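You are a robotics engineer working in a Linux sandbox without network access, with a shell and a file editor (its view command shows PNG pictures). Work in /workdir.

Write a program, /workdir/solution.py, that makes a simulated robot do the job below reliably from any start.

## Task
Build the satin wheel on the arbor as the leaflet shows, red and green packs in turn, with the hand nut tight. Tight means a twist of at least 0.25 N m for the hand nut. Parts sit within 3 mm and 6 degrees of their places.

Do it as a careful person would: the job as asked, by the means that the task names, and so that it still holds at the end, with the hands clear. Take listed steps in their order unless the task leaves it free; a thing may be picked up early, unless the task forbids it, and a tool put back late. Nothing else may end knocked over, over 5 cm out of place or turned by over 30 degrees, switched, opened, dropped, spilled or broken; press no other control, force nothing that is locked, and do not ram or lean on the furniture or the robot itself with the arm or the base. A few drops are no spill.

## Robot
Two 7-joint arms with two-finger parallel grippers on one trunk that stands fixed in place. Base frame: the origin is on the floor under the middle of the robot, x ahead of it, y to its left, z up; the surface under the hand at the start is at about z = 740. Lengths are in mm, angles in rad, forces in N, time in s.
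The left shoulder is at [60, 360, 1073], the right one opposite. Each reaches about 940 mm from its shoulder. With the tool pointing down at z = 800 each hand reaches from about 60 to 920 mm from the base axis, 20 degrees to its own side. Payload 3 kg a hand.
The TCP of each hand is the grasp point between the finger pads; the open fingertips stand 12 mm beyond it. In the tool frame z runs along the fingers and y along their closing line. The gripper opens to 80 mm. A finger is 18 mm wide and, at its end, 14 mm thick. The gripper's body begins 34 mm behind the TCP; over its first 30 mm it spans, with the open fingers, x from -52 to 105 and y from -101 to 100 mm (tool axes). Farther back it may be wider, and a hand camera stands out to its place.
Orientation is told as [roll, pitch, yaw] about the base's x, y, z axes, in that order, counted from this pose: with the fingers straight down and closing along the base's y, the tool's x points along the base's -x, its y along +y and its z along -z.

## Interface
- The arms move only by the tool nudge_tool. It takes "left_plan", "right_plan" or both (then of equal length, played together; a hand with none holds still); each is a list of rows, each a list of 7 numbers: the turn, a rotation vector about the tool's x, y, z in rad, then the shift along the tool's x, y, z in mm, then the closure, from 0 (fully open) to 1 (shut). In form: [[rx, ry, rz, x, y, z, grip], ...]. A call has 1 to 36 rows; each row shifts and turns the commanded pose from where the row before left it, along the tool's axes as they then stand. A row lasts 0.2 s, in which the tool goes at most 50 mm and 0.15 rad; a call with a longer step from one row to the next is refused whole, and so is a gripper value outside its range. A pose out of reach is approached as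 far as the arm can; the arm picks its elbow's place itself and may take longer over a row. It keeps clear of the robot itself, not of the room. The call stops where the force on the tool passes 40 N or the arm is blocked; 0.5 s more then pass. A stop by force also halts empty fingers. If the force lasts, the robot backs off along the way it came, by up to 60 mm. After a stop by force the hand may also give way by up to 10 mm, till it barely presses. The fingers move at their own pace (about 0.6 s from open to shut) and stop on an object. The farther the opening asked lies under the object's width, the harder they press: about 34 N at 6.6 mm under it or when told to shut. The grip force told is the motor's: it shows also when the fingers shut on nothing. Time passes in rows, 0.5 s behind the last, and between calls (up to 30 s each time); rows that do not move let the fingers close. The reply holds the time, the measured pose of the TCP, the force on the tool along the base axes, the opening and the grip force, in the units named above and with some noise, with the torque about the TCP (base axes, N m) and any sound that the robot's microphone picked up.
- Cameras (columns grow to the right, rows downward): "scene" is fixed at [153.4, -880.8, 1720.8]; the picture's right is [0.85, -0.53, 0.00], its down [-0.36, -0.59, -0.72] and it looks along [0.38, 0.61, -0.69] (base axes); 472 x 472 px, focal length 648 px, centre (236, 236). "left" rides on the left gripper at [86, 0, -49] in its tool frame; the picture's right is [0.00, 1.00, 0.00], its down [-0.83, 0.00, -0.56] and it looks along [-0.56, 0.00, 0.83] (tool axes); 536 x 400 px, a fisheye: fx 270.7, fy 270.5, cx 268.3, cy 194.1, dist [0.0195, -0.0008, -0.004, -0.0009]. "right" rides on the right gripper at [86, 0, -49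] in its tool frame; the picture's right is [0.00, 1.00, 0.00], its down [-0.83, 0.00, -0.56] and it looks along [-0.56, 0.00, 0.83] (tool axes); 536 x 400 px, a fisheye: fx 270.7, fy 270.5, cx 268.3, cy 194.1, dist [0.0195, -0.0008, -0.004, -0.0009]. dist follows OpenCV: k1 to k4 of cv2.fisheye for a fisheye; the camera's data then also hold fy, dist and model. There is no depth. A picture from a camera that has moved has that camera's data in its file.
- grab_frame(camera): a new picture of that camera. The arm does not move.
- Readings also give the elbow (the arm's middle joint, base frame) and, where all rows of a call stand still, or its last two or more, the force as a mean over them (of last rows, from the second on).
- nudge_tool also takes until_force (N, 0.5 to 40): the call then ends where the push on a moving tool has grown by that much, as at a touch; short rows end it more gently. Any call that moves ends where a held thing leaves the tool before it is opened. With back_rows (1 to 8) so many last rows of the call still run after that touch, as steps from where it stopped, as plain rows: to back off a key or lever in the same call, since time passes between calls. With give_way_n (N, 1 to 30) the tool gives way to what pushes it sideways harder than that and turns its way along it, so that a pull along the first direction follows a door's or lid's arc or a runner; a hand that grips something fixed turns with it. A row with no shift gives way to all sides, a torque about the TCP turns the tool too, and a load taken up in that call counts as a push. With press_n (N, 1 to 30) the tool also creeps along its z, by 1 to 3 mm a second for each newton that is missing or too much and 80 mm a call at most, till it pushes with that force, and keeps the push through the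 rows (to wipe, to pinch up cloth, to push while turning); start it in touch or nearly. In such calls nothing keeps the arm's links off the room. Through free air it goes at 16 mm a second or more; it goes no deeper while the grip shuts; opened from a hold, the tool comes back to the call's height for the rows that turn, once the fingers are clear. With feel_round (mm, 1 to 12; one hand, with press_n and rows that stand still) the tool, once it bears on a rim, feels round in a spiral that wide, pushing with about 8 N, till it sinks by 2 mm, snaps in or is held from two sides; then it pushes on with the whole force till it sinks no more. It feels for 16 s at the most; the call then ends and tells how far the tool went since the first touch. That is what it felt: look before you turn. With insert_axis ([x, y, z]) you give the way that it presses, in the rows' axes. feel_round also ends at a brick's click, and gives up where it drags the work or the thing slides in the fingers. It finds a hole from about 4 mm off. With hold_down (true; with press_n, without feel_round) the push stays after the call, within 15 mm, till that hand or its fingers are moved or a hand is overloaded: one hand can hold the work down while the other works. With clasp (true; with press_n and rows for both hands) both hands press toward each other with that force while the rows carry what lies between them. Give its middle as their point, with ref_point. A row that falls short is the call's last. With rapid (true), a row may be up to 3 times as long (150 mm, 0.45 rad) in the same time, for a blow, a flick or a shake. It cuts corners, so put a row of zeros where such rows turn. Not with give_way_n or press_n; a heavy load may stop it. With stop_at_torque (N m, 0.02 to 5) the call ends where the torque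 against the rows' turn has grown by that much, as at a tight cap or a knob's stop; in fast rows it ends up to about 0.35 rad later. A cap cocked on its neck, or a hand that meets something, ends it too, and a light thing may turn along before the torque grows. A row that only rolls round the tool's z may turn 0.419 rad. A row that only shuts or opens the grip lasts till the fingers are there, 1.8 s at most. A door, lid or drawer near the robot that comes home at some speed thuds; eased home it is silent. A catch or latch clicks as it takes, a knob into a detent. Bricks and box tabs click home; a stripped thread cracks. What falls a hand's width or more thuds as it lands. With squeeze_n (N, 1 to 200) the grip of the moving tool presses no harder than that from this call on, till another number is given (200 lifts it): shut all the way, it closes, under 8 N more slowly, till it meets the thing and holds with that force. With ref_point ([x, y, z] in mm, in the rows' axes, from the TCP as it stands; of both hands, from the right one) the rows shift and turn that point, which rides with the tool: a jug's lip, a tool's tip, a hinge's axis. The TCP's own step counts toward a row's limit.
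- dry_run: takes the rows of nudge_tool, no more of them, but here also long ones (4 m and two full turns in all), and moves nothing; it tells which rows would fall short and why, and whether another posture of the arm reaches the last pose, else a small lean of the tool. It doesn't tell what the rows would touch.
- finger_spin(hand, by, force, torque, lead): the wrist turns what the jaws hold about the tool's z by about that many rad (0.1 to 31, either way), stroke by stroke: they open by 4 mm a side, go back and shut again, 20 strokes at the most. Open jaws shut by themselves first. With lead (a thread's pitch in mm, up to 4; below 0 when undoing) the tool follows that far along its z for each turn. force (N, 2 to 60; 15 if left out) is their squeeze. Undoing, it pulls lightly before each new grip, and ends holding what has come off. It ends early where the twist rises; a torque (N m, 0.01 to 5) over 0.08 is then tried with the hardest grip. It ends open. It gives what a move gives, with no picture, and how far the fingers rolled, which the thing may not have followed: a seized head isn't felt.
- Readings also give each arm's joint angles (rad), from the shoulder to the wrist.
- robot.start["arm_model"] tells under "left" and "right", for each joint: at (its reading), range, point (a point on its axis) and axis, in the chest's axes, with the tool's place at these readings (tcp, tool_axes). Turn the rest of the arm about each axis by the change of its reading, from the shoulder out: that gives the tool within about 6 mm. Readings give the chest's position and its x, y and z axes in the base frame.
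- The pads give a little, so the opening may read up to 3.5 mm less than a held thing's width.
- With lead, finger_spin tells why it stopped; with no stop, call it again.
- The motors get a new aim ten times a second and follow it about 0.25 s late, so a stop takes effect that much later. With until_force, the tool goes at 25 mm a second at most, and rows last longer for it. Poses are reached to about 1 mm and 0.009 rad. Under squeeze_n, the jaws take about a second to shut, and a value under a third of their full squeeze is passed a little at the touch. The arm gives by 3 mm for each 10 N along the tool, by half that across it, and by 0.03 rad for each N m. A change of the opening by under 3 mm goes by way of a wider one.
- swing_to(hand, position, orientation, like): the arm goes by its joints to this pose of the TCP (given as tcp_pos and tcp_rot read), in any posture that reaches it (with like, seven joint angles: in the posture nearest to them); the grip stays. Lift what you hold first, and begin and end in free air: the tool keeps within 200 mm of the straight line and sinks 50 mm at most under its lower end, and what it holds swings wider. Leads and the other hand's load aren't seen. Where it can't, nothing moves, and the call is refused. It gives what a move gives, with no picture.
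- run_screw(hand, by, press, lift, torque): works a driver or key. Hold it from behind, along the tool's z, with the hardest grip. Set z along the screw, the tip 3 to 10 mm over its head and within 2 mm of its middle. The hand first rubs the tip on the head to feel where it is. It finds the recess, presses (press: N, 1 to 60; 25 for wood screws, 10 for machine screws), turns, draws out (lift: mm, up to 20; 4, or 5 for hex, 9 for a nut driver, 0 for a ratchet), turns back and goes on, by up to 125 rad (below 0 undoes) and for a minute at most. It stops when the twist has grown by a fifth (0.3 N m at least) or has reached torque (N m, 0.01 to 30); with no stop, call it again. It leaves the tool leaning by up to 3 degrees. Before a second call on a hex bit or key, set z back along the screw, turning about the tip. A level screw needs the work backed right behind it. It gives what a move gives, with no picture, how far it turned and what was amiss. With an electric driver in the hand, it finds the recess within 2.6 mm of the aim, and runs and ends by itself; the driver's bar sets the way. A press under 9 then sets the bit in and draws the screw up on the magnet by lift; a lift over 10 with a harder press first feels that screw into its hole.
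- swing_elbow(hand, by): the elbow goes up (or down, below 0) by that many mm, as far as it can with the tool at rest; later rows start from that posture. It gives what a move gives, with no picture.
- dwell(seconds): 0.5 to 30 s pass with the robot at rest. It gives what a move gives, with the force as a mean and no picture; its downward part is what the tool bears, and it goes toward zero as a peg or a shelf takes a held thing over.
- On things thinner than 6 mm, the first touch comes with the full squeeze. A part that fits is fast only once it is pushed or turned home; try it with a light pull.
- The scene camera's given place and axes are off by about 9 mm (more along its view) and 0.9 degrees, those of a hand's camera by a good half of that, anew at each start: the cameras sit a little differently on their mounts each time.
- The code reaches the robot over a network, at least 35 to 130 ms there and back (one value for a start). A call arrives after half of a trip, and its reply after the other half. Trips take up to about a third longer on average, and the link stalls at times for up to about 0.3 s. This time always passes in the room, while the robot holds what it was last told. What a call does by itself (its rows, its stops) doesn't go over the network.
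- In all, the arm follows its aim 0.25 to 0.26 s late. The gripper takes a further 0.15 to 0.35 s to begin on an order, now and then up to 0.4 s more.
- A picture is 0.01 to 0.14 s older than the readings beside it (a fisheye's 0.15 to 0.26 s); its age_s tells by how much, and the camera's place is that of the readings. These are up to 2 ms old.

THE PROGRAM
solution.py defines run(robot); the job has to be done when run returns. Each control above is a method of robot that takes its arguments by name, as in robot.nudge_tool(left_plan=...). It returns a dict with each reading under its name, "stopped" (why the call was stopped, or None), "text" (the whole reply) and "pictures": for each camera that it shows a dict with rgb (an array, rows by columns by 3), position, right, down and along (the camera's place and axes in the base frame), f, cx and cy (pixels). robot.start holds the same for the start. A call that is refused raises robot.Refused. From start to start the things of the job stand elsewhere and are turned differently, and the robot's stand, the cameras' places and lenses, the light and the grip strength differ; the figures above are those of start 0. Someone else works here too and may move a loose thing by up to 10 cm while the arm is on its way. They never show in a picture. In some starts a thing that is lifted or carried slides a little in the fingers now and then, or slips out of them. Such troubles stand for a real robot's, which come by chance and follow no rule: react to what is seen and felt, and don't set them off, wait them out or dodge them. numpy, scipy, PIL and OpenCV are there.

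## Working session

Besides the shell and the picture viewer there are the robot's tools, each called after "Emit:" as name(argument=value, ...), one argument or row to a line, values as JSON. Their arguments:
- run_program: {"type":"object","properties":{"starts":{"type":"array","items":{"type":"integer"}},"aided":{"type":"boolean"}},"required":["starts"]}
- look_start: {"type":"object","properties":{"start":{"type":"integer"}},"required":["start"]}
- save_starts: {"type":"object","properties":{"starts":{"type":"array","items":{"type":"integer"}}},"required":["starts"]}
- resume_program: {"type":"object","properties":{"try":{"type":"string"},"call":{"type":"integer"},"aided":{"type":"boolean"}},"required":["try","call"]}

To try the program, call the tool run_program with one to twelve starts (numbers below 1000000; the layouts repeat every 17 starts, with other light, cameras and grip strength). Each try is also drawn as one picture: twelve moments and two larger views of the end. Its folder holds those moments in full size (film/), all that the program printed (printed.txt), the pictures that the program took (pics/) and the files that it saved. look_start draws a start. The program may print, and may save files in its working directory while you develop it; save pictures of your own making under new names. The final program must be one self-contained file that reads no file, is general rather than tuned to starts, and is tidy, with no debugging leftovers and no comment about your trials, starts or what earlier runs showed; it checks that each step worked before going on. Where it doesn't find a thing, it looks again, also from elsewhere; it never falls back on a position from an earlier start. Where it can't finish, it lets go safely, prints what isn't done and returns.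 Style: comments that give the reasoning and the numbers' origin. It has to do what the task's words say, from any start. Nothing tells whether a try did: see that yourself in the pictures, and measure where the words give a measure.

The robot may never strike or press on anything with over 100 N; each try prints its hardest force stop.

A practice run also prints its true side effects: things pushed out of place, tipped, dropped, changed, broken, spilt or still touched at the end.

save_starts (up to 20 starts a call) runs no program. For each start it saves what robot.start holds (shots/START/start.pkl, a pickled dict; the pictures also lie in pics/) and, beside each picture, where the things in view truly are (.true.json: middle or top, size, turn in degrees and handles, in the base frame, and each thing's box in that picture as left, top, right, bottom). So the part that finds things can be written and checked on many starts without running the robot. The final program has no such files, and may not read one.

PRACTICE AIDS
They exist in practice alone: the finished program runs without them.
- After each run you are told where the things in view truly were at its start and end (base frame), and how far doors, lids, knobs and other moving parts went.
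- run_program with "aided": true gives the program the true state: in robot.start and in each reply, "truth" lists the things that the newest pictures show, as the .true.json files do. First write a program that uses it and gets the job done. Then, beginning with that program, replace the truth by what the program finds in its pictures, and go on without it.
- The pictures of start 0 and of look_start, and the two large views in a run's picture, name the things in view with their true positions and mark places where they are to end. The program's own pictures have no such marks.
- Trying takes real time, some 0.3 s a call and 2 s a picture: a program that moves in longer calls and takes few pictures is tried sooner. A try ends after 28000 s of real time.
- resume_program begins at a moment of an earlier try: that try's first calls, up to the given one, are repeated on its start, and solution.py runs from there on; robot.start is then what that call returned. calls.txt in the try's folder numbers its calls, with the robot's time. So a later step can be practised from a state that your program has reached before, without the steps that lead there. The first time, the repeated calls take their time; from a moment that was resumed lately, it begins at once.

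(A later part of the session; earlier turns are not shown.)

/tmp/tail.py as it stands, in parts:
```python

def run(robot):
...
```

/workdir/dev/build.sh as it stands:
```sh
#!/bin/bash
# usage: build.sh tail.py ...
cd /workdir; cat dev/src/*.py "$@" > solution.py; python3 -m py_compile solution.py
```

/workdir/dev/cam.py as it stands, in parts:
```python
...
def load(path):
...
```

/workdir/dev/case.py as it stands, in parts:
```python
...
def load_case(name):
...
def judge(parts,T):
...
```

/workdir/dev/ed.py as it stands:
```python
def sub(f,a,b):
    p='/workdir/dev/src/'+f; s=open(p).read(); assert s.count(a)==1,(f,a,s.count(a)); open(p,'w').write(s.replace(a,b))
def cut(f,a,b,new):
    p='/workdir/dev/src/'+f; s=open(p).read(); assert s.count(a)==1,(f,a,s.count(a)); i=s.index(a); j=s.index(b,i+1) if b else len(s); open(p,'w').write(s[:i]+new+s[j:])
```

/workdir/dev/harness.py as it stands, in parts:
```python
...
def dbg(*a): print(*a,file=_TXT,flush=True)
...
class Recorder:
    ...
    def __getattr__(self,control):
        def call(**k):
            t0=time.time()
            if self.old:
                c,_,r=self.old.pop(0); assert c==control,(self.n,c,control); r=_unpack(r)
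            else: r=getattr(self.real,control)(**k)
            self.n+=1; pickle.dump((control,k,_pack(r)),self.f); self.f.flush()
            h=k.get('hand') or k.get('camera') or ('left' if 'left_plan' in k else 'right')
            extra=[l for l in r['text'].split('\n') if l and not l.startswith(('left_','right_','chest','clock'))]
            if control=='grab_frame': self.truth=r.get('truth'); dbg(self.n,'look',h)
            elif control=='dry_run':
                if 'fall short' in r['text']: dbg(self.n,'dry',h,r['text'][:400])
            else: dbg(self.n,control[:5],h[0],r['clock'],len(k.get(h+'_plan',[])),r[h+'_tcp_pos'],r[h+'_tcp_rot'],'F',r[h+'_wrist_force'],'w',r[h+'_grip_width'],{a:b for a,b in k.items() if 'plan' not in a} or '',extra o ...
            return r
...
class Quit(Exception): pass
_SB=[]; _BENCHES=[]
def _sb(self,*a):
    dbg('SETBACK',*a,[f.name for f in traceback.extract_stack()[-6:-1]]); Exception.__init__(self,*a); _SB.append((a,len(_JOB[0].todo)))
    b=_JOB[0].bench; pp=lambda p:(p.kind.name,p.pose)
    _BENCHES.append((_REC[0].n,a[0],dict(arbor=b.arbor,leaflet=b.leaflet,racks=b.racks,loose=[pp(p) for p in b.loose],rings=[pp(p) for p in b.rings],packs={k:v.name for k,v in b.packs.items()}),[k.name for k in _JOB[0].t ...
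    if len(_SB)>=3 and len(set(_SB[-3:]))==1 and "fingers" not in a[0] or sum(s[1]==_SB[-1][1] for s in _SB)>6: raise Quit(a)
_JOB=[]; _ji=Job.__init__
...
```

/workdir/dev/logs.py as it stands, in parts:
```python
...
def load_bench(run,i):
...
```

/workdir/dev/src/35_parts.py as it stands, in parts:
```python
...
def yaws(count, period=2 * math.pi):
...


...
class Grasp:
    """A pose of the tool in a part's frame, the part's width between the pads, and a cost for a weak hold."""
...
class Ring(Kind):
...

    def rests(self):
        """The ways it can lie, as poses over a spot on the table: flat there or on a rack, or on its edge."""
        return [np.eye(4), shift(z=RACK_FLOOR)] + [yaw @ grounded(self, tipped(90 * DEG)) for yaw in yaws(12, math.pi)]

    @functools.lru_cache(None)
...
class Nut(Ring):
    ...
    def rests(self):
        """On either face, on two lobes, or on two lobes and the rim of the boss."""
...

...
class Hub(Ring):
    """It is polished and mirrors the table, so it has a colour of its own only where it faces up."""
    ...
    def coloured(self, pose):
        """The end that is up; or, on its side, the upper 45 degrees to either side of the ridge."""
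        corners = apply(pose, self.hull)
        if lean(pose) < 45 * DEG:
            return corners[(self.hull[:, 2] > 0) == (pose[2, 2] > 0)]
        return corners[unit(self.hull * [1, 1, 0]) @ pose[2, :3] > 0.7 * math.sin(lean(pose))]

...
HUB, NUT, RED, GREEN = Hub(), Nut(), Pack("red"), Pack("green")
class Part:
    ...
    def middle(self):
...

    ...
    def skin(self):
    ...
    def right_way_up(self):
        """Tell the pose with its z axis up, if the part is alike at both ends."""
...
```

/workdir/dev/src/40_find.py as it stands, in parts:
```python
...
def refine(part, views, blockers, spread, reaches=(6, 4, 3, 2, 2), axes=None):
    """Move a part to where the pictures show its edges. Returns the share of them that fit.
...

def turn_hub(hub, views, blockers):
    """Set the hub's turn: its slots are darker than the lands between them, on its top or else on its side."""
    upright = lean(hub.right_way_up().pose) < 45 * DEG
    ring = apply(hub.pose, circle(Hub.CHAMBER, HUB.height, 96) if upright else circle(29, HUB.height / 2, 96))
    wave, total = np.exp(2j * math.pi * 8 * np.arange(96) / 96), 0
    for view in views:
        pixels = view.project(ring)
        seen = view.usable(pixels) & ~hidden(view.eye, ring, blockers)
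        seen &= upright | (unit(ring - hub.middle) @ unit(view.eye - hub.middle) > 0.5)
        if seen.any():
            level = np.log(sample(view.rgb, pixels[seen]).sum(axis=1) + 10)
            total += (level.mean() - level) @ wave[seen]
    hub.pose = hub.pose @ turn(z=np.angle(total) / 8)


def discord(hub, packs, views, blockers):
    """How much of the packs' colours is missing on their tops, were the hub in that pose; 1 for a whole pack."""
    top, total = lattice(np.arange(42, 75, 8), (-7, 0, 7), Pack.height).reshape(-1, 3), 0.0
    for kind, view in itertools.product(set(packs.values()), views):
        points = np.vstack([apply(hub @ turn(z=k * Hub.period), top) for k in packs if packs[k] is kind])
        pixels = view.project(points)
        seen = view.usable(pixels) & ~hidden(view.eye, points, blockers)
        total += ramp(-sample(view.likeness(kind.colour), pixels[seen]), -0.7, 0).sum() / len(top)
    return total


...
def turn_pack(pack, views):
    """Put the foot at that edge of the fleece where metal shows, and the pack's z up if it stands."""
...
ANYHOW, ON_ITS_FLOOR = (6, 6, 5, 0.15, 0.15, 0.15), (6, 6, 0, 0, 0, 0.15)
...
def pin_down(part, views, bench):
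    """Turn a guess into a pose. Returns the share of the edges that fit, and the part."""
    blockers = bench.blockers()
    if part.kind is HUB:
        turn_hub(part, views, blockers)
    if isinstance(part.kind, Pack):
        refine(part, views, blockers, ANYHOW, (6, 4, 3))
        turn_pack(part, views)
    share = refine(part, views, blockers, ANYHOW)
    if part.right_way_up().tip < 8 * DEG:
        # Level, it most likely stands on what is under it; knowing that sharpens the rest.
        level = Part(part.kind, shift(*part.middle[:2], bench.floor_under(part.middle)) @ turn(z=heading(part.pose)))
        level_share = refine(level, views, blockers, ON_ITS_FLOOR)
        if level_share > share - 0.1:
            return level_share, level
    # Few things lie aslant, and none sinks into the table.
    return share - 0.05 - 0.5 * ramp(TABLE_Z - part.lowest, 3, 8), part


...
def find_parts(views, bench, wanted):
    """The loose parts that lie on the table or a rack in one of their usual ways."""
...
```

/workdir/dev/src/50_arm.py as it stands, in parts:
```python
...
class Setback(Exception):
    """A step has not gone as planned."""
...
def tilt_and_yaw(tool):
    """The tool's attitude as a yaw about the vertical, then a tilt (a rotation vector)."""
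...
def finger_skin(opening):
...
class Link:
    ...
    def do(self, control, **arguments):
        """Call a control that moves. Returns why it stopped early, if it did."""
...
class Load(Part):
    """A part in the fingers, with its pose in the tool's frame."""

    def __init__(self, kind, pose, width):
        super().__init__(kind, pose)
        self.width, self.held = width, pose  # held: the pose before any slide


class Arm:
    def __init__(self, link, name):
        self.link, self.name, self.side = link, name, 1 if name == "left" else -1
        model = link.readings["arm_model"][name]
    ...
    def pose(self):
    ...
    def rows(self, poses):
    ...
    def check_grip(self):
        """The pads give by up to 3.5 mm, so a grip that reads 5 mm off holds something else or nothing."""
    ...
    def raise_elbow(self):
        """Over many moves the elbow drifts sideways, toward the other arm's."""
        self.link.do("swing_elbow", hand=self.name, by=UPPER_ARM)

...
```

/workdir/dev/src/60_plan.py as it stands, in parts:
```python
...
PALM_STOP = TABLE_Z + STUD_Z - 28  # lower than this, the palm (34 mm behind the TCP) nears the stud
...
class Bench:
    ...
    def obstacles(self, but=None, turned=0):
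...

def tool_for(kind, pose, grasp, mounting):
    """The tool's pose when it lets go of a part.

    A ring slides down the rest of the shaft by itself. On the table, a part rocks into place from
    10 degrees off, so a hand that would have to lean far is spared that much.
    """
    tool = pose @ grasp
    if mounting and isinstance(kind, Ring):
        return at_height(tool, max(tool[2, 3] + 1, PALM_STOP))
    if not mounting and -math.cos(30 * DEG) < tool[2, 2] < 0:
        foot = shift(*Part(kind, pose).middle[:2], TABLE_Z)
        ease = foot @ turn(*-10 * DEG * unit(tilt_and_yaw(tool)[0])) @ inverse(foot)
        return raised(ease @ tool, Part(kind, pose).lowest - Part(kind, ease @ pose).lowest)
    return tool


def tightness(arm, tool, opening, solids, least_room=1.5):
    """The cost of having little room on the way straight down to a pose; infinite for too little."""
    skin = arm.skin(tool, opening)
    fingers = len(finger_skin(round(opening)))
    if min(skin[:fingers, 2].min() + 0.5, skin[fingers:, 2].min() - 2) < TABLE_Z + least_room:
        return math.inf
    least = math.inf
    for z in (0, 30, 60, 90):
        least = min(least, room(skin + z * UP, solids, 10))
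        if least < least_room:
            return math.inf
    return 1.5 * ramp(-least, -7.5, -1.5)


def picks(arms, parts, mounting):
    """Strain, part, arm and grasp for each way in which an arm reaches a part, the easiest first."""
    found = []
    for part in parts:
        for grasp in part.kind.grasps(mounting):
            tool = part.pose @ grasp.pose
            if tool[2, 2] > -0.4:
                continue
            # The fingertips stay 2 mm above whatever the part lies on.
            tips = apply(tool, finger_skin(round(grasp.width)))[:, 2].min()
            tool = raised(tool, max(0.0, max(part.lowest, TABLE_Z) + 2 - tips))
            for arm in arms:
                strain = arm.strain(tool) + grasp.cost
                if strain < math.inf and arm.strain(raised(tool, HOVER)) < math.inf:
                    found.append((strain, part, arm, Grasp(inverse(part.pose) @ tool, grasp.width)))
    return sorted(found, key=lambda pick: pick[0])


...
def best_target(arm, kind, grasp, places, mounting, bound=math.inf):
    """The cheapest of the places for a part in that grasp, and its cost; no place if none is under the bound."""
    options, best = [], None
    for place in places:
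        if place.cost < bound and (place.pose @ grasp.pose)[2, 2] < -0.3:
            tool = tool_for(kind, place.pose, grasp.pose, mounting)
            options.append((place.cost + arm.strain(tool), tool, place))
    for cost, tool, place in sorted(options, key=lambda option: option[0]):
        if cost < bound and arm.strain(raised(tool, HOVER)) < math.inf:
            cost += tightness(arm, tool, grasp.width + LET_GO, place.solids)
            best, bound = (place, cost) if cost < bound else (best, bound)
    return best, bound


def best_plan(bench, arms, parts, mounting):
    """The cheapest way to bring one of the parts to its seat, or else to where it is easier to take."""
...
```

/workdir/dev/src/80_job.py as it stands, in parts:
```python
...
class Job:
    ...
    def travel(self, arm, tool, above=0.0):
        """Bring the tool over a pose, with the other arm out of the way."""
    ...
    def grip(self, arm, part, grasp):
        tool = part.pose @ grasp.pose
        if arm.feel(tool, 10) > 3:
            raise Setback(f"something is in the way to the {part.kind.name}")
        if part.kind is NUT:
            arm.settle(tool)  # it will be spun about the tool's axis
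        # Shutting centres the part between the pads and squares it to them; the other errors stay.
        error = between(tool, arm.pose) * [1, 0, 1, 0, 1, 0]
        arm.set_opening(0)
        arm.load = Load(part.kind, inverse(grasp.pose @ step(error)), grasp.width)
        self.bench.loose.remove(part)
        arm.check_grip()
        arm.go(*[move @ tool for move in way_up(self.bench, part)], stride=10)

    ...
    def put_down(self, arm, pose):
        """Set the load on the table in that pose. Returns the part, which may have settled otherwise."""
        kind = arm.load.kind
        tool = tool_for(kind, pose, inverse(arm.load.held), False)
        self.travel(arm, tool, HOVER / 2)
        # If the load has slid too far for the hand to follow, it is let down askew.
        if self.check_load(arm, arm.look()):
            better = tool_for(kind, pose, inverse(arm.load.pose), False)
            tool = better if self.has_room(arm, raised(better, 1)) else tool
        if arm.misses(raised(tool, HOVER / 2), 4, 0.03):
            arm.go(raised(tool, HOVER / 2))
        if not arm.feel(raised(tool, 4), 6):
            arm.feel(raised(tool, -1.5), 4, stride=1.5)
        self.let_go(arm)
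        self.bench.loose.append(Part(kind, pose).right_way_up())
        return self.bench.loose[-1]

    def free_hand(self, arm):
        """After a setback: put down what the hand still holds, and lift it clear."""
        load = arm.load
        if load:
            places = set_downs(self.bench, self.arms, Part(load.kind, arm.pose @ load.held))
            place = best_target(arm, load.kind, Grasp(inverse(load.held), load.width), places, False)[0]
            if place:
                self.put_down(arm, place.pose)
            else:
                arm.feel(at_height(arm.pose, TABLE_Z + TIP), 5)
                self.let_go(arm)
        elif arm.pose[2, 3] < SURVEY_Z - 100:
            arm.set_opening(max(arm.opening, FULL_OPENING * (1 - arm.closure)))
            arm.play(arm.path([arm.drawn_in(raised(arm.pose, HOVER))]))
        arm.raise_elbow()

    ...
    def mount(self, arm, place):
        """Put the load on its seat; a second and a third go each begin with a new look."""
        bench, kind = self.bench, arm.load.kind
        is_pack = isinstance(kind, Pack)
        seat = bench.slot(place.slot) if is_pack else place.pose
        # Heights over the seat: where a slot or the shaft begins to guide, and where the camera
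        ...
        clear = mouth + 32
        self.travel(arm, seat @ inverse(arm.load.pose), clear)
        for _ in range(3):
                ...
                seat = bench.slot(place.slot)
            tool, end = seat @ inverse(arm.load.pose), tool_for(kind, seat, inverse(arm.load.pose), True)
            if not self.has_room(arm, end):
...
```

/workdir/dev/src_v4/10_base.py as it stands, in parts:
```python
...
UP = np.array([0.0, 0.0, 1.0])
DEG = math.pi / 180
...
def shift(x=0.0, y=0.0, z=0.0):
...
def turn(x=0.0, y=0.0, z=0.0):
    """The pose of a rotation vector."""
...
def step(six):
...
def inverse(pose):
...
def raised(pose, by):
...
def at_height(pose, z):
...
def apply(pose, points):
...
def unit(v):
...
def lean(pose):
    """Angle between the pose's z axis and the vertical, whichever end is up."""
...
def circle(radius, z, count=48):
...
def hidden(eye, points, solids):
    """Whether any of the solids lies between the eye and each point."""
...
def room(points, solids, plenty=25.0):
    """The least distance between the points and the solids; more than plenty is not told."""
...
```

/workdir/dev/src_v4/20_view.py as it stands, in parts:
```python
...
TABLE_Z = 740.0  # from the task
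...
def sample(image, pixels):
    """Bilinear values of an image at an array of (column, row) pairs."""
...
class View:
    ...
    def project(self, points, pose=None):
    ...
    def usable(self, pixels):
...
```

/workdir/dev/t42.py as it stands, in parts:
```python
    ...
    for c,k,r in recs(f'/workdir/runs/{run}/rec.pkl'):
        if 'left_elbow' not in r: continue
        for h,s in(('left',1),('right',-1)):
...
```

```bash
cd /workdir; cat > /tmp/e5.py <<'EOF'
exec(open('/workdir/dev/ed.py').read())
sub('35_parts.py','''    def rests(self):
        return super().rests()[:2]

''','')
cut('40_find.py','def turn_hub','def discord','''def slot_wave(hub, views, blockers):
    """How much darker (modulus) the hub is at eight even places round it, and where (angle)."""
    upright = lean(hub.pose) < 45 * DEG
    rings = [circle(Hub.CHAMBER, HUB.height, 96)] if upright else [circle(29, z, 96) for z in (8, 20, 32)]
    points, total = apply(hub.pose, np.vstack(rings)), 0
    wave = np.exp(2j * math.pi * 8 * np.arange(len(points)) / 96)
    for view in views:
        pixels = view.project(points)
        seen = view.usable(pixels) & ~hidden(view.eye, points, blockers)
        seen &= upright | (unit(points - hub.middle) @ unit(view.eye - hub.middle) > 0.5)
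        if seen.any():
            level = np.log(sample(view.rgb, pixels[seen]).sum(axis=1) + 10)
            total += (level.mean() - level) @ wave[seen]
    return total


def turn_hub(hub, views, blockers):
    """Set the hub's turn by its dark slots. If it lies on its side, they also tell which way it points."""
    if hub.right_way_up().tip > 45 * DEG:
        ways = [Part(HUB, shift(*hub.middle) @ yaw @ shift(*-hub.middle) @ hub.pose) for yaw in yaws(24, math.pi)]
        hub.pose = max(ways, key=lambda way: abs(slot_wave(way, views, blockers))).pose
    hub.pose = hub.pose @ turn(z=np.angle(slot_wave(hub, views, blockers)) / 8)


''')
EOF
python3 /tmp/e5.py; cat > dev/t46.py <<'EOF'
__name__='x'; exec(open('/workdir/dev/case.py').read())
_pd=pin_down
def pin_down(p,v,b):
    a=p.pose; s,q=_pd(p,v,b)
    if s>0.5: print('  ',p.kind.name,'guess',Part(p.kind,a).middle.round(),a[:3,2].round(2),'->',round(s,2),q.middle.round(1),q.pose[:3,2].round(2))
    return s,q
for name in sys.argv[1:]:
    views,b,T=load_case(name); T=[t for t in T if 'hub' in t['name']]; print(name,T[0]['centre']); t0=time.time(); print(judge(find_parts(views,b,[HUB]),T),round(time.time()-t0))
EOF
export OMP_NUM_THREADS=1; python3 dev/t46.py 021_start41_{4,5,6} 021_start44_{2,3,4} 019_start38_{5,6,7} | cut -c1-130
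cat > dev/t47.py <<'EOF'
exec(open('/workdir/dev/logs.py').read())
b,arms,why,todo=load_bench(sys.argv[1],int(sys.argv[2])); print(why,b.arbor[:3,3].round())
for p in b.loose:
    if not best_plan(b,arms,[p],False):
        print(p.kind.name,p.middle.round(),p.pose[:3,:3].round(2).tolist())
        out=[]
        for cost,part,arm,g in picks(arms,[p],False):
            tool=p.pose@g.pose; sk=arm.skin(tool,g.width+10); sol=b.obstacles()
            r=min((room(sk+z*UP,[s]),i,z) for z in (0,30,60,90) for i,s in enumerate(sol))
            out.append((round(r[0],1),arm.name,g.width,round(lean(tool)/DEG),round(cost,1),'z',r[2],(sol[r[1]].middle-b.arbor[:3,3]).round(),sol[r[1]].half,round(sk[:,2].min()-740,1)))
        for o in sorted(out,key=lambda o:-o[0])[:12]: print('  ',*o)
EOF
python3 dev/t47.py 021_start45 4
```

```text
021_start41_4 [696.0, 169.0, 769.0]
   hub guess [693. 161. 769.] [0.26 0.97 0.  ] -> 0.92 [696.  169.4 769.1] [-0.94  0.34  0.01]
[] 1
021_start41_5 [696.0, 169.0, 769.0]
['MISSING hub[696, 169, 769] tilt 90'] 1
021_start41_6 [696.0, 169.0, 769.0]
   hub guess [693. 160. 769.] [0.26 0.97 0.  ] -> 0.53 [694.4 162.4 768. ] [ 0.9  -0.43  0.03]
   hub guess [696. 166. 760.] [0. 0. 1.] -> 0.52 [696.5 166.1 760. ] [-0.  0.  1.]
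['MISSING hub[696, 169, 769] tilt 90'] 1
021_start44_2 [546.0, -3.0, 769.0]
   hub guess [546.  -2. 769.] [0.97 0.26 0.  ] -> 0.87 [545.9  -3.8 769.4] [-0.94 -0.35  0.01]
   hub guess [538.  -7. 760.] [0. 0. 1.] -> 0.55 [536.7  -7.1 760. ] [ 0. -0.  1.]
   hub guess [544.  -7. 768.] [0. 0. 1.] -> 0.58 [543.6  -6.2 760. ] [0. 0. 1.]
[] 1
021_start44_3 [546.0, -3.0, 769.0]
   hub guess [546.  -2. 769.] [0.97 0.26 0.  ] -> 0.89 [545.9  -3.8 769.1] [-0.94 -0.34  0.01]
   hub guess [538.  -8. 760.] [0. 0. 1.] -> 0.56 [537.5  -7.5 760. ] [0. 0. 1.]
   hub guess [544.  -6. 768.] [0. 0. 1.] -> 0.59 [543.4  -5.8 760. ] [0. 0. 1.]
[] 1
021_start44_4 [546.0, -3.0, 769.0]
   hub guess [546.  -2. 769.] [0.97 0.26 0.  ] -> 0.87 [545.5  -3.7 768.9] [-0.94 -0.34  0.01]
   hub guess [538.  -7. 760.] [0. 0. 1.] -> 0.57 [536.7  -7.4 760. ] [0. 0. 1.]
   hub guess [544.  -6. 768.] [0. 0. 1.] -> 0.57 [543.3  -5.  760. ] [-0.  0.  1.]
[] 1
019_start38_5 [606.0, 368.0, 777.0]
   hub guess [606. 368. 769.] [-0.26  0.97  0.  ] -> 0.91 [606.4 368.5 777.2] [ 0.22 -0.98  0.  ]
[] 2
019_start38_6 [606.0, 368.0, 777.0]
   hub guess [606. 366. 769.] [-0.26  0.97  0.  ] -> 0.88 [606.2 368.3 776.8] [-0.21  0.98  0.  ]
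   hub guess [604. 366. 768.] [0. 0. 1.] -> 0.52 [602.5 366.8 768. ] [0. 0. 1.]
   hub guess [604. 365. 760.] [0. 0. 1.] -> 0.5 [606.1 364.7 762.2] [-0.14  0.05  0.99]
[] 3
019_start38_7 [606.0, 368.0, 777.0]
   hub guess [604. 368. 769.] [0. 1. 0.] -> 0.76 [606.3 368.4 776.7] [-0.21  0.98  0.01]
   hub guess [606. 366. 768.] [0. 0. 1.] -> 0.53 [605.7 368.8 768. ] [0. 0. 1.]
   hub guess [603. 368. 760.] [0. 0. 1.] -> 0.51 [604.  369.7 768. ] [-0.  0.  1.]
[] 3
there is no way to take the green pack [670. -70. 740.]
green pack [599. -69. 756.] [[0.65, -0.38, 0.66], [0.71, -0.02, -0.71], [0.28, 0.93, 0.26]]
   5.0 left 39.0 16 2.6 z 0 [-65.   7.  18.] [20.15  7.8  19.5 ] 2.0
   5.0 right 39.0 16 2.6 z 0 [-65.   7.  18.] [20.15  7.8  19.5 ] 2.0
   5.0 left 39.0 18 2.7 z 0 [-65.   7.  18.] [20.15  7.8  19.5 ] 1.2
   5.0 right 39.0 18 2.7 z 0 [-65.   7.  18.] [20.15  7.8  19.5 ] 1.2
   5.0 left 39.0 16 2.9 z 0 [-65.   7.  18.] [20.15  7.8  19.5 ] 2.0
   5.0 right 39.0 16 2.9 z 0 [-65.   7.  18.] [20.15  7.8  19.5 ] 2.0
   5.0 right 39.0 18 3.1 z 0 [-65.   7.  18.] [20.15  7.8  19.5 ] 1.2
   5.0 left 39.0 18 3.1 z 0 [-65.   7.  18.] [20.15  7.8  19.5 ] 1.2
   4.9 left 39.0 22 2.9 z 0 [-65.   7.  18.] [20.15  7.8  19.5 ] 0.7
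   4.9 right 39.0 22 2.9 z 0 [-65.   7.  18.] [20.15  7.8  19.5 ] 0.7
   4.9 right 39.0 22 3.3 z 0 [-65.   7.  18.] [20.15  7.8  19.5 ] 0.7
   4.8 left 39.0 27 3.1 z 0 [-65.   7.  18.] [20.15  7.8  19.5 ] 0.7
```

```bash
cd /workdir; cat > /tmp/e6.py <<'EOF'
exec(open('/workdir/dev/ed.py').read())
sub('35_parts.py','> 0.7 * math.sin(lean(pose))]','> 0.45 * math.sin(lean(pose))]')
sub('35_parts.py','the upper 45 degrees to either side of the ridge','some 60 degrees to either side of the ridge')
cut('60_plan.py','def tool_for','def tightness','''def tips_above(tool, width, floor):
    """The pose, raised if need be so that the fingertips, a little opened, stay 2 mm above the floor."""
    return raised(tool, max(0.0, floor + 2 - apply(tool, finger_skin(round(width + 10)))[:, 2].min()))


def tool_for(kind, pose, grasp, mounting):
    """The tool's pose when it lets go of a part.

    A ring slides down the rest of the shaft by itself. On the table, a part rocks into place from
    10 degrees off, so a hand that would have to lean far is spared that much.
    """
    tool = pose @ grasp.pose
    if mounting:
        return at_height(tool, max(tool[2, 3] + 1, PALM_STOP)) if isinstance(kind, Ring) else tool
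    if -math.cos(30 * DEG) < tool[2, 2] < 0:
        foot = shift(*Part(kind, pose).middle[:2], TABLE_Z)
        ease = foot @ turn(*-10 * DEG * unit(tilt_and_yaw(tool)[0])) @ inverse(foot)
        tool = raised(ease @ tool, Part(kind, pose).lowest - Part(kind, ease @ pose).lowest)
    return tips_above(tool, grasp.width, TABLE_Z)


''')
sub('60_plan.py','''            # The fingertips stay 2 mm above whatever the part lies on.
            tips = apply(tool, finger_skin(round(grasp.width)))[:, 2].min()
            tool = raised(tool, max(0.0, max(part.lowest, TABLE_Z) + 2 - tips))
''','''            tool = tips_above(tool, grasp.width, max(part.lowest, TABLE_Z))
''')
sub('60_plan.py','tool_for(kind, place.pose, grasp.pose, mounting)','tool_for(kind, place.pose, grasp, mounting)')
sub('50_arm.py','''    """A part in the fingers, with its pose in the tool's frame."""

    def __init__(self, kind, pose, width):
        super().__init__(kind, pose)
        self.width, self.held = width, pose  # held: the pose before any slide
''','''    """A part in the fingers, with its pose in the tool's frame."""

    def __init__(self, kind, grasp):
        super().__init__(kind, inverse(grasp.pose))
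        self.width, self.first_grasp = grasp.width, grasp  # before any slide

    @property
    def grasp(self):
        return Grasp(inverse(self.pose), self.width)
''')
sub('80_job.py','Load(part.kind, inverse(grasp.pose @ step(error)), grasp.width)','Load(part.kind, Grasp(grasp.pose @ step(error), grasp.width))')
sub('80_job.py','tool_for(kind, pose, inverse(arm.load.held), False)','tool_for(kind, pose, arm.load.first_grasp, False)')
sub('80_job.py','tool_for(kind, pose, inverse(arm.load.pose), False)','tool_for(kind, pose, arm.load.grasp, False)')
sub('80_job.py','''Part(load.kind, arm.pose @ load.held))
            place = best_target(arm, load.kind, Grasp(inverse(load.held), load.width), places, False)[0]''','''Part(load.kind, arm.pose @ inverse(load.first_grasp.pose)))
            place = best_target(arm, load.kind, load.first_grasp, places, False)[0]''')
sub('80_job.py','self.travel(arm, seat @ inverse(arm.load.pose), clear)','self.travel(arm, seat @ arm.load.grasp.pose, clear)')
sub('80_job.py','seat @ inverse(arm.load.pose), tool_for(kind, seat, inverse(arm.load.pose), True)','seat @ arm.load.grasp.pose, tool_for(kind, seat, arm.load.grasp, True)')
EOF
python3 /tmp/e6.py; grep -n "held\b" dev/src/*.py | cut -c1-140; export OMP_NUM_THREADS=1; python3 dev/t46.py 021_start41_{4,5,6} 021_start44_{2,3,4} 019_start38_{5,6,7} | cut -c1-130 | grep -v "\[0. 0. 1.\]"; python3 dev/t47.py 021_start45 4
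```

```text
dev/src/35_parts.py:120:        """To be screwed on, it is held across the flats and along the tool's axis; else also by the tips."""
dev/src/35_parts.py:199:        lies on its side can be stood up by pitching the tool; held across, it can at least be moved.
dev/src/50_arm.py:181:            raise Setback(f"the {name} " + ("is not held as it should be" if self.load else "is not in the fingers"))
dev/src/80_job.py:115:    def read_wheel(self, views, held=()):
dev/src/80_job.py:123:                    or solid.extent[2] > HUB.height] + list(held)
dev/src/80_job.py:301:            raise Setback("the hand nut is not held along the tool's axis")
021_start41_4 [696.0, 169.0, 769.0]
   hub guess [694. 166. 769.] [-0.97  0.26  0.  ] -> 0.91 [696.  169.4 769.1] [-0.94  0.34  0.01]
[] 1
021_start41_5 [696.0, 169.0, 769.0]
   hub guess [693. 164. 769.] [-0.97  0.26  0.  ] -> 0.72 [695.3 168.3 768.3] [-0.94  0.34  0.01]
['MISSING hub[696, 169, 769] tilt 90'] 1
021_start41_6 [696.0, 169.0, 769.0]
   hub guess [694. 164. 769.] [-0.97  0.26  0.  ] -> 0.86 [696.2 169.7 768.7] [-0.94  0.34  0.  ]
[] 1
021_start44_2 [546.0, -3.0, 769.0]
   hub guess [546.  -4. 769.] [0.97 0.26 0.  ] -> 0.87 [545.9  -3.8 769.4] [-0.94 -0.35  0.01]
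[] 2
021_start44_3 [546.0, -3.0, 769.0]
   hub guess [546.  -4. 769.] [0.97 0.26 0.  ] -> 0.89 [545.9  -3.8 769.1] [-0.94 -0.34  0.01]
[] 2
021_start44_4 [546.0, -3.0, 769.0]
   hub guess [546.  -4. 769.] [0.97 0.26 0.  ] -> 0.87 [545.5  -3.7 768.9] [-0.94 -0.34  0.01]
[] 2
019_start38_5 [606.0, 368.0, 777.0]
   hub guess [604. 368. 769.] [-0.26  0.97  0.  ] -> 0.91 [606.4 368.5 777.2] [ 0.22 -0.98  0.  ]
[] 2
019_start38_6 [606.0, 368.0, 777.0]
   hub guess [604. 366. 769.] [-0.26  0.97  0.  ] -> 0.88 [606.2 368.3 776.8] [-0.21  0.98  0.  ]
[] 3
019_start38_7 [606.0, 368.0, 777.0]
   hub guess [604. 366. 769.] [-0.26  0.97  0.  ] -> 0.69 [605.6 367.  773.5] [-0.22  0.97  0.01]
['MISSING hub[606, 368, 777] tilt 90'] 3
there is no way to take the green pack [670. -70. 740.]
```

```bash
cd /workdir; cat > /tmp/e7.py <<'EOF'
exec(open('/workdir/dev/ed.py').read())
sub('40_find.py','''    if part.kind is HUB:
        turn_hub(part, views, blockers)
    if isinstance(part.kind, Pack):
        refine(part, views, blockers, ANYHOW, (6, 4, 3))
        turn_pack(part, views)
    share = refine(part, views, blockers, ANYHOW)
''','''    if part.kind is HUB:
        turn_hub(part, views, blockers)
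    refine(part, views, blockers, ANYHOW, (6, 6, 4))
    if isinstance(part.kind, Pack):
        turn_pack(part, views)
    share = refine(part, views, blockers, ANYHOW)
''')
EOF
python3 /tmp/e7.py; export OMP_NUM_THREADS=1; python3 dev/t46.py 021_start41_{4,5,6} 019_start38_{5,6,7} | cut -c1-130 | grep -v "\[0. 0. 1.\]"; (time python3 dev/case.py '*' | grep -v "^[0-9_a-z]* | [0-9]*s | stray [a-z ]*$") 2>&1
```

```text
021_start41_4 [696.0, 169.0, 769.0]
   hub guess [694. 166. 769.] [-0.97  0.26  0.  ] -> 0.91 [696.  169.4 769.1] [-0.94  0.34  0.01]
[] 1
021_start41_5 [696.0, 169.0, 769.0]
   hub guess [693. 164. 769.] [-0.97  0.26  0.  ] -> 0.86 [696.1 169.6 769. ] [ 0.94 -0.34  0.  ]
[] 2
021_start41_6 [696.0, 169.0, 769.0]
   hub guess [694. 164. 769.] [-0.97  0.26  0.  ] -> 0.86 [696.2 169.7 768.7] [-0.94  0.34  0.  ]
[] 2
019_start38_5 [606.0, 368.0, 777.0]
   hub guess [604. 368. 769.] [-0.26  0.97  0.  ] -> 0.91 [606.4 368.5 777.2] [ 0.22 -0.98  0.  ]
[] 2
019_start38_6 [606.0, 368.0, 777.0]
   hub guess [604. 366. 769.] [-0.26  0.97  0.  ] -> 0.89 [606.2 368.3 776.8] [-0.21  0.98  0.  ]
[] 3
019_start38_7 [606.0, 368.0, 777.0]
   hub guess [604. 366. 769.] [-0.26  0.97  0.  ] -> 0.88 [606.3 368.5 777.2] [-0.21  0.98  0.  ]
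[] 3
016_start7_2 | 8s | stray brass | stray hand 
136 cases; seconds [ 8. 11. 16.]

real	8m59.407s
user	16m47.672s
sys	0m4.142s
```

```bash
cd /workdir; grep -n "refine(part, views, blockers, ANYHOW, (6, 6, 4))" dev/src/40_find.py; ls /tmp/bash_jobs.*/ 2>/dev/null | tail -2; ps aux | grep -c "case.py"; ls dev/cases | wc -l
```

```text
237:    refine(part, views, blockers, ANYHOW, (6, 6, 4))
35ba9ee2df94
1
136
```

```bash
cd /workdir; rm -rf dev/src_v5; cp -r dev/src dev/src_v5; python3 - <<'EOF'
import pickle
s=open('/workdir/dev/harness.py').read()
s=s.replace('''sum(s[1]==_SB[-1][1] for s in _SB)>6''','''sum(s[1]==_SB[-1][1] and "not in the fingers" not in s[0][0] for s in _SB)>5''')
open('/workdir/dev/harness.py','w').write(s)
def recs(p):
    with open(p,'rb') as f:
        while True:
            try: yield pickle.load(f)
            except EOFError: return
last=None;n=0
for c,k,r in recs('/workdir/runs/021_start47/rec.pkl'):
    if c=='swing_elbow' and n<14: h=k['hand']; print(h,last[h+'_elbow'],r[h+'_elbow'],round(r['clock']-last['clock'],1),r[h+'_tcp_pos']); n+=1
    if 'left_elbow' in r and c not in('dry_run','grab_frame'): last=r
EOF
cat > dev/stress_hub.py <<'EOF'


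# ======== development stress test: lets go of the hub until it lies on its side (not part of the final program) ========
import random
_rng=random.Random(os.getcwd()); _DROPS=collections.Counter(); _ARMED=[]
_route=Job.route
def _r(self,arm,tool,above=0.0):
    if arm.load and arm.load.kind is HUB and lean(arm.load.pose)>0.5: _DROPS['hub']=9
    if arm.load and arm.load.kind is HUB and _DROPS['hub']<4: _DROPS['hub']+=1; _ARMED.append(1)
    try: return _route(self,arm,tool,above)
    finally: _ARMED.clear()
Job.route=_r
_play=Arm.play
def _pl(self,poses,rest=0,**o):
    if _ARMED and self.load and len(poses)>3:
        _ARMED.clear(); j=_rng.randrange(1,max(2,min(len(poses),28)-2)); rows=self.rows(poses[:j+4])
        for r in rows[j:]: r[6]=float(max(0,1-(self.load.width+14)/80))
        rows+=[[0.0]*6+[rows[-1][6]]]*2+[[0.0]*6+[1.0]]
        dbg('DROP',self.load.kind.name,'row',j,'of',len(poses)); self.link.do('nudge_tool',**{f'{self.name}_plan':rows}); self.check_grip(); raise Setback('drop failed')
    return _play(self,poses,rest,**o)
Arm.play=_pl
_adv=Job.advance
def _a(self):
    if self.bench.hub: raise Quit('hub is on')
    return _adv(self)
Job.advance=_a
EOF
dev/build.sh dev/harness.py dev/stress_hub.py
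```

```text
right [19.9, -391.1, 1396.5] [27.6, -374.2, 1395.5] 1.0 [458.8, -521.0, 1049.5]
left [44.8, 333.5, 1399.8] [44.8, 333.5, 1399.8] 0.9 [459.2, 520.3, 1050.4]
right [99.5, -223.8, 1366.4] [69.6, -276.3, 1387.7] 1.2 [459.6, -519.3, 1049.6]
left [64.0, 296.1, 1393.7] [59.3, 305.8, 1396.1] 1.0 [460.8, 520.8, 1051.2]
left [58.9, 306.7, 1396.0] [55.1, 318.1, 1400.0] 1.0 [461.5, 520.0, 1051.0]
right [112.5, -296.0, 1389.3] [114.6, -303.0, 1389.4] 1.0 [456.1, -222.0, 890.8]
right [98.6, -231.2, 1369.8] [66.1, -286.0, 1390.9] 1.3 [460.4, -520.6, 1049.4]
left [88.5, 253.2, 1381.8] [66.0, 289.6, 1392.9] 1.2 [459.8, 522.2, 1048.7]
right [-5.3, -497.2, 1366.3] [8.8, -433.2, 1385.1] 1.3 [459.3, -521.3, 1049.7]
left [364.9, 290.3, 1159.1] [282.0, 186.7, 1235.3] 1.9 [557.9, -121.9, 813.6]
right [10.4, -434.1, 1388.0] [13.3, -426.2, 1391.1] 0.9 [459.1, -521.5, 1050.0]
left [34.3, 366.4, 1398.6] [34.3, 366.4, 1398.6] 0.9 [462.5, 519.7, 1049.7]
right [-2.6, -493.9, 1364.1] [11.9, -430.4, 1387.4] 1.3 [460.7, -518.5, 1051.0]
left [66.2, 288.8, 1392.2] [60.3, 299.0, 1396.7] 1.0 [461.6, 518.0, 1050.3]
```

Emit:
run_program(
  starts=[41,44,48,49,50,52],
  aided=true,
)

```text
start 41: the program ran to its end; ended at 618 s after 433 calls; force stops 0; side effects: none; picture: runs/022_start41/film.png
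truly, at the start (base frame, mm): wheel flange middle [517.0, 427.0, 745.0], turned 12.0 degrees; wheel flange middle [635.0, -87.0, 745.0], turned 84.0 degrees; slotted hub middle [755.0, 209.0, 760.0], turned -77.0 degrees; red fleece pack middle [723.0, 544.0, 760.0], turned 177.0 degrees; red fleece pack middle [554.0, 237.0, 760.0], turned 97.0 degrees; red fleece pack middle [684.0, 203.0, 760.0], turned 106.0 degrees; red fleece pack middle [472.0, 216.0, 760.0], turned 6.0 degrees; green fleece pack middle [731.0, -71.0, 760.0], turned -131.0 degrees; green fleece pack middle [844.0, -220.0, 760.0], turned 38.0 degrees; green fleece pack middle [465.0, -155.0, 760.0], turned 11.0 degrees; green fleece pack middle [426.0, -55.0, 760.0], turned 130.0 degrees; brass collar middle [525.0, 141.0, 746.0], turned 24.0 degrees; hand nut middle [509.0, -28.0, 753.0], turned 35.0 degrees; pack rack middle [635.0, -230.0, 748.0], turned -90.0 degrees; leaflet middle [940.0, 84.0, 873.0], turned -95.0 degrees; pack rack middle [635.0, 390.0, 748.0], turned -90.0 degrees
truly, at the end (base frame, mm): wheel flange middle [670.0, 80.0, 790.0], turned -89.0 degrees; wheel flange middle [635.0, -87.0, 745.0], turned 84.0 degrees; slotted hub middle [835.0, 267.0, 769.0], turned -179.0 degrees; red fleece pack middle [723.0, 544.0, 760.0], turned 177.0 degrees; red fleece pack middle [554.0, 237.0, 760.0], turned 97.0 degrees; red fleece pack middle [631.0, 257.0, 748.0], turned 79.0 degrees; red fleece pack middle [472.0, 216.0, 760.0], turned 6.0 degrees; green fleece pack middle [731.0, -71.0, 760.0], turned -131.0 degrees; green fleece pack middle [844.0, -220.0, 760.0], turned 38.0 degrees; green fleece pack middle [465.0, -155.0, 760.0], turned 11.0 degrees; green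 fleece pack middle [426.0, -55.0, 760.0], turned 130.0 degrees; brass collar middle [525.0, 141.0, 746.0], turned 24.0 degrees; hand nut middle [509.0, -28.0, 753.0], turned 35.0 degrees; leaflet middle [940.0, 84.0, 873.0], turned -95.0 degrees; pack rack middle [635.0, 390.0, 748.0], turned -90.0 degrees; pack rack middle [635.0, -230.0, 748.0], turned -90.0 degrees
Setback: the hub is not in the fingers.
Setback: there is no way to take the hub.
Setback: no hub is seen.
Setback: there is no way to take the hub.
Setback: there is no way to take the hub.
harness quit ('there is no way to take the hub',)
cpu 88 calls 433

start 44: the program ran to its end; ended at 673 s after 465 calls; force stops 0; side effects: wheel hub on the floor; picture: runs/022_start44/film.png
truly, at the start (base frame, mm): wheel flange middle [524.0, 217.0, 745.0], turned -20.0 degrees; wheel flange middle [626.0, -89.0, 745.0], turned -107.0 degrees; slotted hub middle [484.0, -10.0, 760.0], turned 163.0 degrees; red fleece pack middle [823.0, 156.0, 760.0], turned -1.0 degrees; red fleece pack middle [717.0, 318.0, 760.0], turned -108.0 degrees; red fleece pack middle [571.0, 452.0, 760.0], turned 174.0 degrees; red fleece pack middle [722.0, 222.0, 760.0], turned -82.0 degrees; green fleece pack middle [566.0, -427.0, 760.0], turned -93.0 degrees; green fleece pack middle [432.0, -86.0, 760.0], turned -29.0 degrees; green fleece pack middle [638.0, -303.0, 768.0], turned 137.0 degrees; green fleece pack middle [732.0, -431.0, 760.0], turned 143.0 degrees; brass collar middle [733.0, -96.0, 746.0], turned 83.0 degrees; hand nut middle [811.0, -341.0, 753.0], turned -30.0 degrees; pack rack middle [635.0, 340.0, 748.0], turned -90.0 degrees; pack rack middle [649.0, -243.0, 748.0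], turned -64.0 degrees
truly, at the end (base frame, mm): wheel flange middle [670.0, 30.0, 790.0], turned -106.0 degrees; wheel flange middle [626.0, -89.0, 745.0], turned -107.0 degrees; red fleece pack middle [823.0, 156.0, 760.0], turned -1.0 degrees; red fleece pack middle [717.0, 318.0, 760.0], turned -108.0 degrees; red fleece pack middle [571.0, 452.0, 760.0], turned 174.0 degrees; red fleece pack middle [722.0, 222.0, 760.0], turned -82.0 degrees; green fleece pack middle [566.0, -427.0, 760.0], turned -93.0 degrees; green fleece pack middle [432.0, -86.0, 760.0], turned -29.0 degrees; green fleece pack middle [638.0, -303.0, 768.0], turned 137.0 degrees; green fleece pack middle [732.0, -431.0, 760.0], turned 143.0 degrees; brass collar middle [733.0, -96.0, 746.0], turned 83.0 degrees; hand nut middle [811.0, -341.0, 753.0], turned -30.0 degrees; pack rack middle [649.0, -243.0, 748.0], turned -64.0 degrees; leaflet middle [971.0, -25.0, 873.0], turned -92.0 degrees; pack rack middle [635.0, 340.0, 748.0], turned -90.0 degrees
Setback: the hub is not where it should be.
Setback: the hub is not in the fingers.
Setback: the hub is not in the fingers.
Setback: no hub is seen.
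Setback: no hub is seen.
harness quit ('no hub is seen',)
cpu 81 calls 465

start 48: the program ran to its end; ended at 870 s after 558 calls; force stops 0; side effects: wheel hub on the floor; picture: runs/022_start48/film.png
truly, at the start (base frame, mm): wheel flange middle [598.0, 31.0, 745.0], turned -164.0 degrees; wheel flange middle [702.0, -142.0, 745.0], turned 178.0 degrees; slotted hub middle [496.0, 198.0, 760.0], turned 64.0 degrees; red fleece pack middle [798.0, 224.0, 760.0], turned -165.0 degrees; red fleece pack middle [512.0, 22.0, 760.0], turned -44.0 degrees; red fleece pack middle [780.0, 151.0, 760.0], turned 41.0 degrees; red fleece pack middle [512.0, 111.0, 760.0], turned 48.0 degrees; green fleece pack middle [564.0, -40.0, 760.0], turned 175.0 degrees; green fleece pack middle [784.0, -342.0, 760.0], turned -65.0 degrees; green fleece pack middle [654.0, -80.0, 760.0], turned -172.0 degrees; green fleece pack middle [516.0, -326.0, 760.0], turned 61.0 degrees; brass collar middle [628.0, 123.0, 746.0], turned 162.0 degrees; hand nut middle [840.0, 2.0, 753.0], turned 73.0 degrees; pack rack middle [685.0, -280.0, 748.0], turned -90.0 degrees; pack rack middle [685.0, 340.0, 748.0], turned -90.0 degrees
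truly, at the end (base frame, mm): wheel flange middle [720.0, 30.0, 790.0], turned -126.0 degrees; wheel flange middle [702.0, -142.0, 745.0], turned 178.0 degrees; red fleece pack middle [798.0, 224.0, 760.0], turned -165.0 degrees; red fleece pack middle [512.0, 22.0, 760.0], turned -44.0 degrees; red fleece pack middle [780.0, 151.0, 760.0], turned 41.0 degrees; red fleece pack middle [478.0, 119.0, 748.0], turned 95.0 degrees; green fleece pack middle [564.0, -40.0, 760.0], turned 175.0 degrees; green fleece pack middle [784.0, -342.0, 760.0], turned -65.0 degrees; green fleece pack middle [654.0, -80.0, 760.0], turned -172.0 degrees; green fleece pack middle [516.0, -326.0, 760.0], turned 61.0 degrees; brass collar middle [638.0, 135.0, 746.0], turned 160.0 degrees; hand nut middle [450.0, -121.0, 753.0], turned 180.0 degrees; leaflet middle [1003.0, 97.0, 873.0], turned -84.0 degrees; pack rack middle [685.0, 340.0, 748.0], turned -90.0 degrees; pack rack middle [685.0, -280.0, 748.0], turned -90.0 degrees
Setback: the hub is not in the fingers.
Setback: the hub is not in the fingers.
Setback: the hub is not in the fingers.
Setback: the hub is not in the fingers.
Setback: no hub is seen.
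Setback: no hub is seen.
harness quit ('no hub is seen',)
cpu 105 calls 558

start 49: the program ran to its end; ended at 656 s after 439 calls; force stops 0; side effects: none; picture: runs/022_start49/film.png
truly, at the start (base frame, mm): wheel flange middle [619.0, 163.0, 745.0], turned 93.0 degrees; wheel flange middle [760.0, -16.0, 745.0], turned -77.0 degrees; slotted hub middle [746.0, 305.0, 760.0], turned -47.0 degrees; red fleece pack middle [753.0, 155.0, 760.0], turned 133.0 degrees; red fleece pack middle [853.0, 358.0, 760.0], turned -56.0 degrees; red fleece pack middle [521.0, 176.0, 760.0], turned -130.0 degrees; red fleece pack middle [529.0, 271.0, 760.0], turned -24.0 degrees; green fleece pack middle [552.0, -185.0, 748.0], turned 100.0 degrees; green fleece pack middle [462.0, -277.0, 760.0], turned -9.0 degrees; green fleece pack middle [716.0, -244.0, 760.0], turned -133.0 degrees; green fleece pack middle [904.0, -299.0, 760.0], turned 120.0 degrees; brass collar middle [469.0, 49.0, 746.0], turned 177.0 degrees; hand nut middle [637.0, -127.0, 753.0], turned 10.0 degrees; pack rack middle [635.0, 340.0, 748.0], turned -90.0 degrees; pack rack middle [623.0, -273.0, 748.0], turned -94.0 degrees
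truly, at the end (base frame, mm): wheel flange middle [619.0, 163.0, 745.0], turned 93.0 degrees; wheel flange middle [670.0, 30.0, 790.0], turned -43.0 degrees; slotted hub middle [670.0, 30.0, 815.0], turned 46.0 degrees; red fleece pack middle [452.0, -89.0, 760.0], turned 30.0 degrees; red fleece pack middle [853.0, 358.0, 760.0], turned -56.0 degrees; red fleece pack middle [521.0, 176.0, 760.0], turned -130.0 degrees; red fleece pack middle [529.0, 271.0, 760.0], turned -24.0 degrees; green fleece pack middle [552.0, -185.0, 748.0], turned 100.0 degrees; green fleece pack middle [462.0, -277.0, 760.0], turned -9.0 degrees; green fleece pack middle [716.0, -244.0, 760.0], turned -133.0 degrees; green fleece pack middle [904.0, -299.0, 760.0], turned 120.0 degrees; brass collar middle [469.0, 49.0, 746.0], turned 177.0 degrees; hand nut middle [637.0, -127.0, 753.0], turned 10.0 degrees; leaflet middle [929.0, 87.0, 873.0], turned -88.0 degrees; pack rack middle [623.0, -273.0, 748.0], turned -94.0 degrees; pack rack middle [633.0, 341.0, 748.0], turned -91.0 degrees
Setback: the hub is not in the fingers.
Setback: the hub is not in the fingers.
Setback: the hub is not in the fingers.
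Setback: the hub is not in the fingers.
harness quit hub is on
cpu 61 calls 439

start 50: the program ran to its end; ended at 958 s after 640 calls; force stops 0; side effects: none; picture: runs/022_start50/film.png
truly, at the start (base frame, mm): wheel flange middle [464.0, 405.0, 745.0], turned 76.0 degrees; wheel flange middle [494.0, -163.0, 745.0], turned -53.0 degrees; slotted hub middle [684.0, 167.0, 760.0], turned 141.0 degrees; red fleece pack middle [578.0, 151.0, 760.0], turned 4.0 degrees; red fleece pack middle [747.0, 256.0, 760.0], turned -97.0 degrees; red fleece pack middle [763.0, 344.0, 760.0], turned -124.0 degrees; red fleece pack middle [470.0, 82.0, 760.0], turned -96.0 degrees; green fleece pack middle [765.0, -113.0, 760.0], turned 13.0 degrees; green fleece pack middle [574.0, -23.0, 760.0], turned -109.0 degrees; green fleece pack middle [462.0, -327.0, 760.0], turned 105.0 degrees; green fleece pack middle [764.0, -188.0, 760.0], turned 155.0 degrees; brass collar middle [782.0, 82.0, 746.0], turned 36.0 degrees; hand nut middle [789.0, -38.0, 753.0], turned -104.0 degrees; pack rack middle [635.0, -280.0, 748.0], turned -90.0 degrees; pack rack middle [635.0, 340.0, 748.0], turned -90.0 degrees
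truly, at the end (base frame, mm): wheel flange middle [464.0, 405.0, 745.0], turned 76.0 degrees; wheel flange middle [670.0, 30.0, 790.0], turned -5.0 degrees; slotted hub middle [670.0, 30.0, 815.0], turned 45.0 degrees; red fleece pack middle [540.0, 179.0, 760.0], turned -30.0 degrees; red fleece pack middle [747.0, 256.0, 760.0], turned -97.0 degrees; red fleece pack middle [763.0, 344.0, 760.0], turned -124.0 degrees; red fleece pack middle [470.0, 82.0, 760.0], turned -96.0 degrees; green fleece pack middle [765.0, -113.0, 760.0], turned 13.0 degrees; green fleece pack middle [574.0, -23.0, 760.0], turned -109.0 degrees; green fleece pack middle [462.0, -327.0, 760.0], turned 105.0 degrees; green fleece pack middle [764.0, -188.0, 760.0], turned 155.0 degrees; brass collar middle [450.0, 241.0, 746.0], turned -41.0 degrees; hand nut middle [450.0, -29.0, 753.0], turned 1.0 degrees; leaflet middle [954.0, 137.0, 873.0], turned -89.0 degrees; pack rack middle [635.0, 340.0, 748.0], turned -90.0 degrees; pack rack middle [635.0, -280.0, 748.0], turned -90.0 degrees
Setback: the hub is not in the fingers.
Setback: the hub is not in the fingers.
Setback: the hub is not in the fingers.
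Setback: the hub is not in the fingers.
Setback: the hub is not in the fingers.
Setback: the hub is not where it should be.
harness quit hub is on
cpu 91 calls 640

start 52: the program ran to its end; ended at 441 s after 300 calls; force stops 0; side effects: none; picture: runs/022_start52/film.png
truly, at the start (base frame, mm): wheel flange middle [737.0, -119.0, 745.0], turned 109.0 degrees; wheel flange middle [611.0, 100.0, 745.0], turned 11.0 degrees; slotted hub middle [806.0, 157.0, 760.0], turned 69.0 degrees; red fleece pack middle [759.0, 416.0, 768.0], turned -43.0 degrees; red fleece pack middle [611.0, 190.0, 760.0], turned -116.0 degrees; red fleece pack middle [892.0, 330.0, 760.0], turned -7.0 degrees; red fleece pack middle [673.0, 12.0, 760.0], turned 73.0 degrees; green fleece pack middle [640.0, -180.0, 760.0], turned -172.0 degrees; green fleece pack middle [845.0, -311.0, 760.0], turned 32.0 degrees; green fleece pack middle [654.0, -434.0, 760.0], turned 50.0 degrees; green fleece pack middle [875.0, -190.0, 760.0], turned 40.0 degrees; brass collar middle [725.0, 141.0, 746.0], turned 7.0 degrees; hand nut middle [610.0, -48.0, 753.0], turned 31.0 degrees; pack rack middle [735.0, -280.0, 748.0], turned -90.0 degrees; pack rack middle [719.0, 330.0, 748.0], turned -88.0 degrees
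truly, at the end (base frame, mm): wheel flange middle [737.0, -119.0, 745.0], turned 109.0 degrees; wheel flange middle [770.0, 30.0, 790.0], turned 105.0 degrees; slotted hub middle [770.0, 30.0, 815.0], turned 135.0 degrees; red fleece pack middle [759.0, 416.0, 768.0], turned -43.0 degrees; red fleece pack middle [611.0, 190.0, 760.0], turned -116.0 degrees; red fleece pack middle [892.0, 330.0, 760.0], turned -7.0 degrees; red fleece pack middle [451.0, 0.0, 760.0], turned 31.0 degrees; green fleece pack middle [640.0, -180.0, 760.0], turned -172.0 degrees; green fleece pack middle [845.0, -311.0, 760.0], turned 32.0 degrees; green fleece pack middle [654.0, -434.0, 760.0], turned 50.0 degrees; green fleece pack middle [875.0, -190.0, 760.0], turned 40.0 degrees; brass collar middle [449.0, -119.0, 746.0], turned -47.0 degrees; hand nut middle [610.0, -48.0, 753.0], turned 31.0 degrees; leaflet middle [1043.0, -43.0, 873.0], turned -89.0 degrees; pack rack middle [719.0, 330.0, 748.0], turned -88.0 degrees; pack rack middle [735.0, -280.0, 748.0], turned -90.0 degrees
Setback: the hub is not in the fingers.
Setback: the hub is not in the fingers.
harness quit hub is on
cpu 45 calls 300
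```

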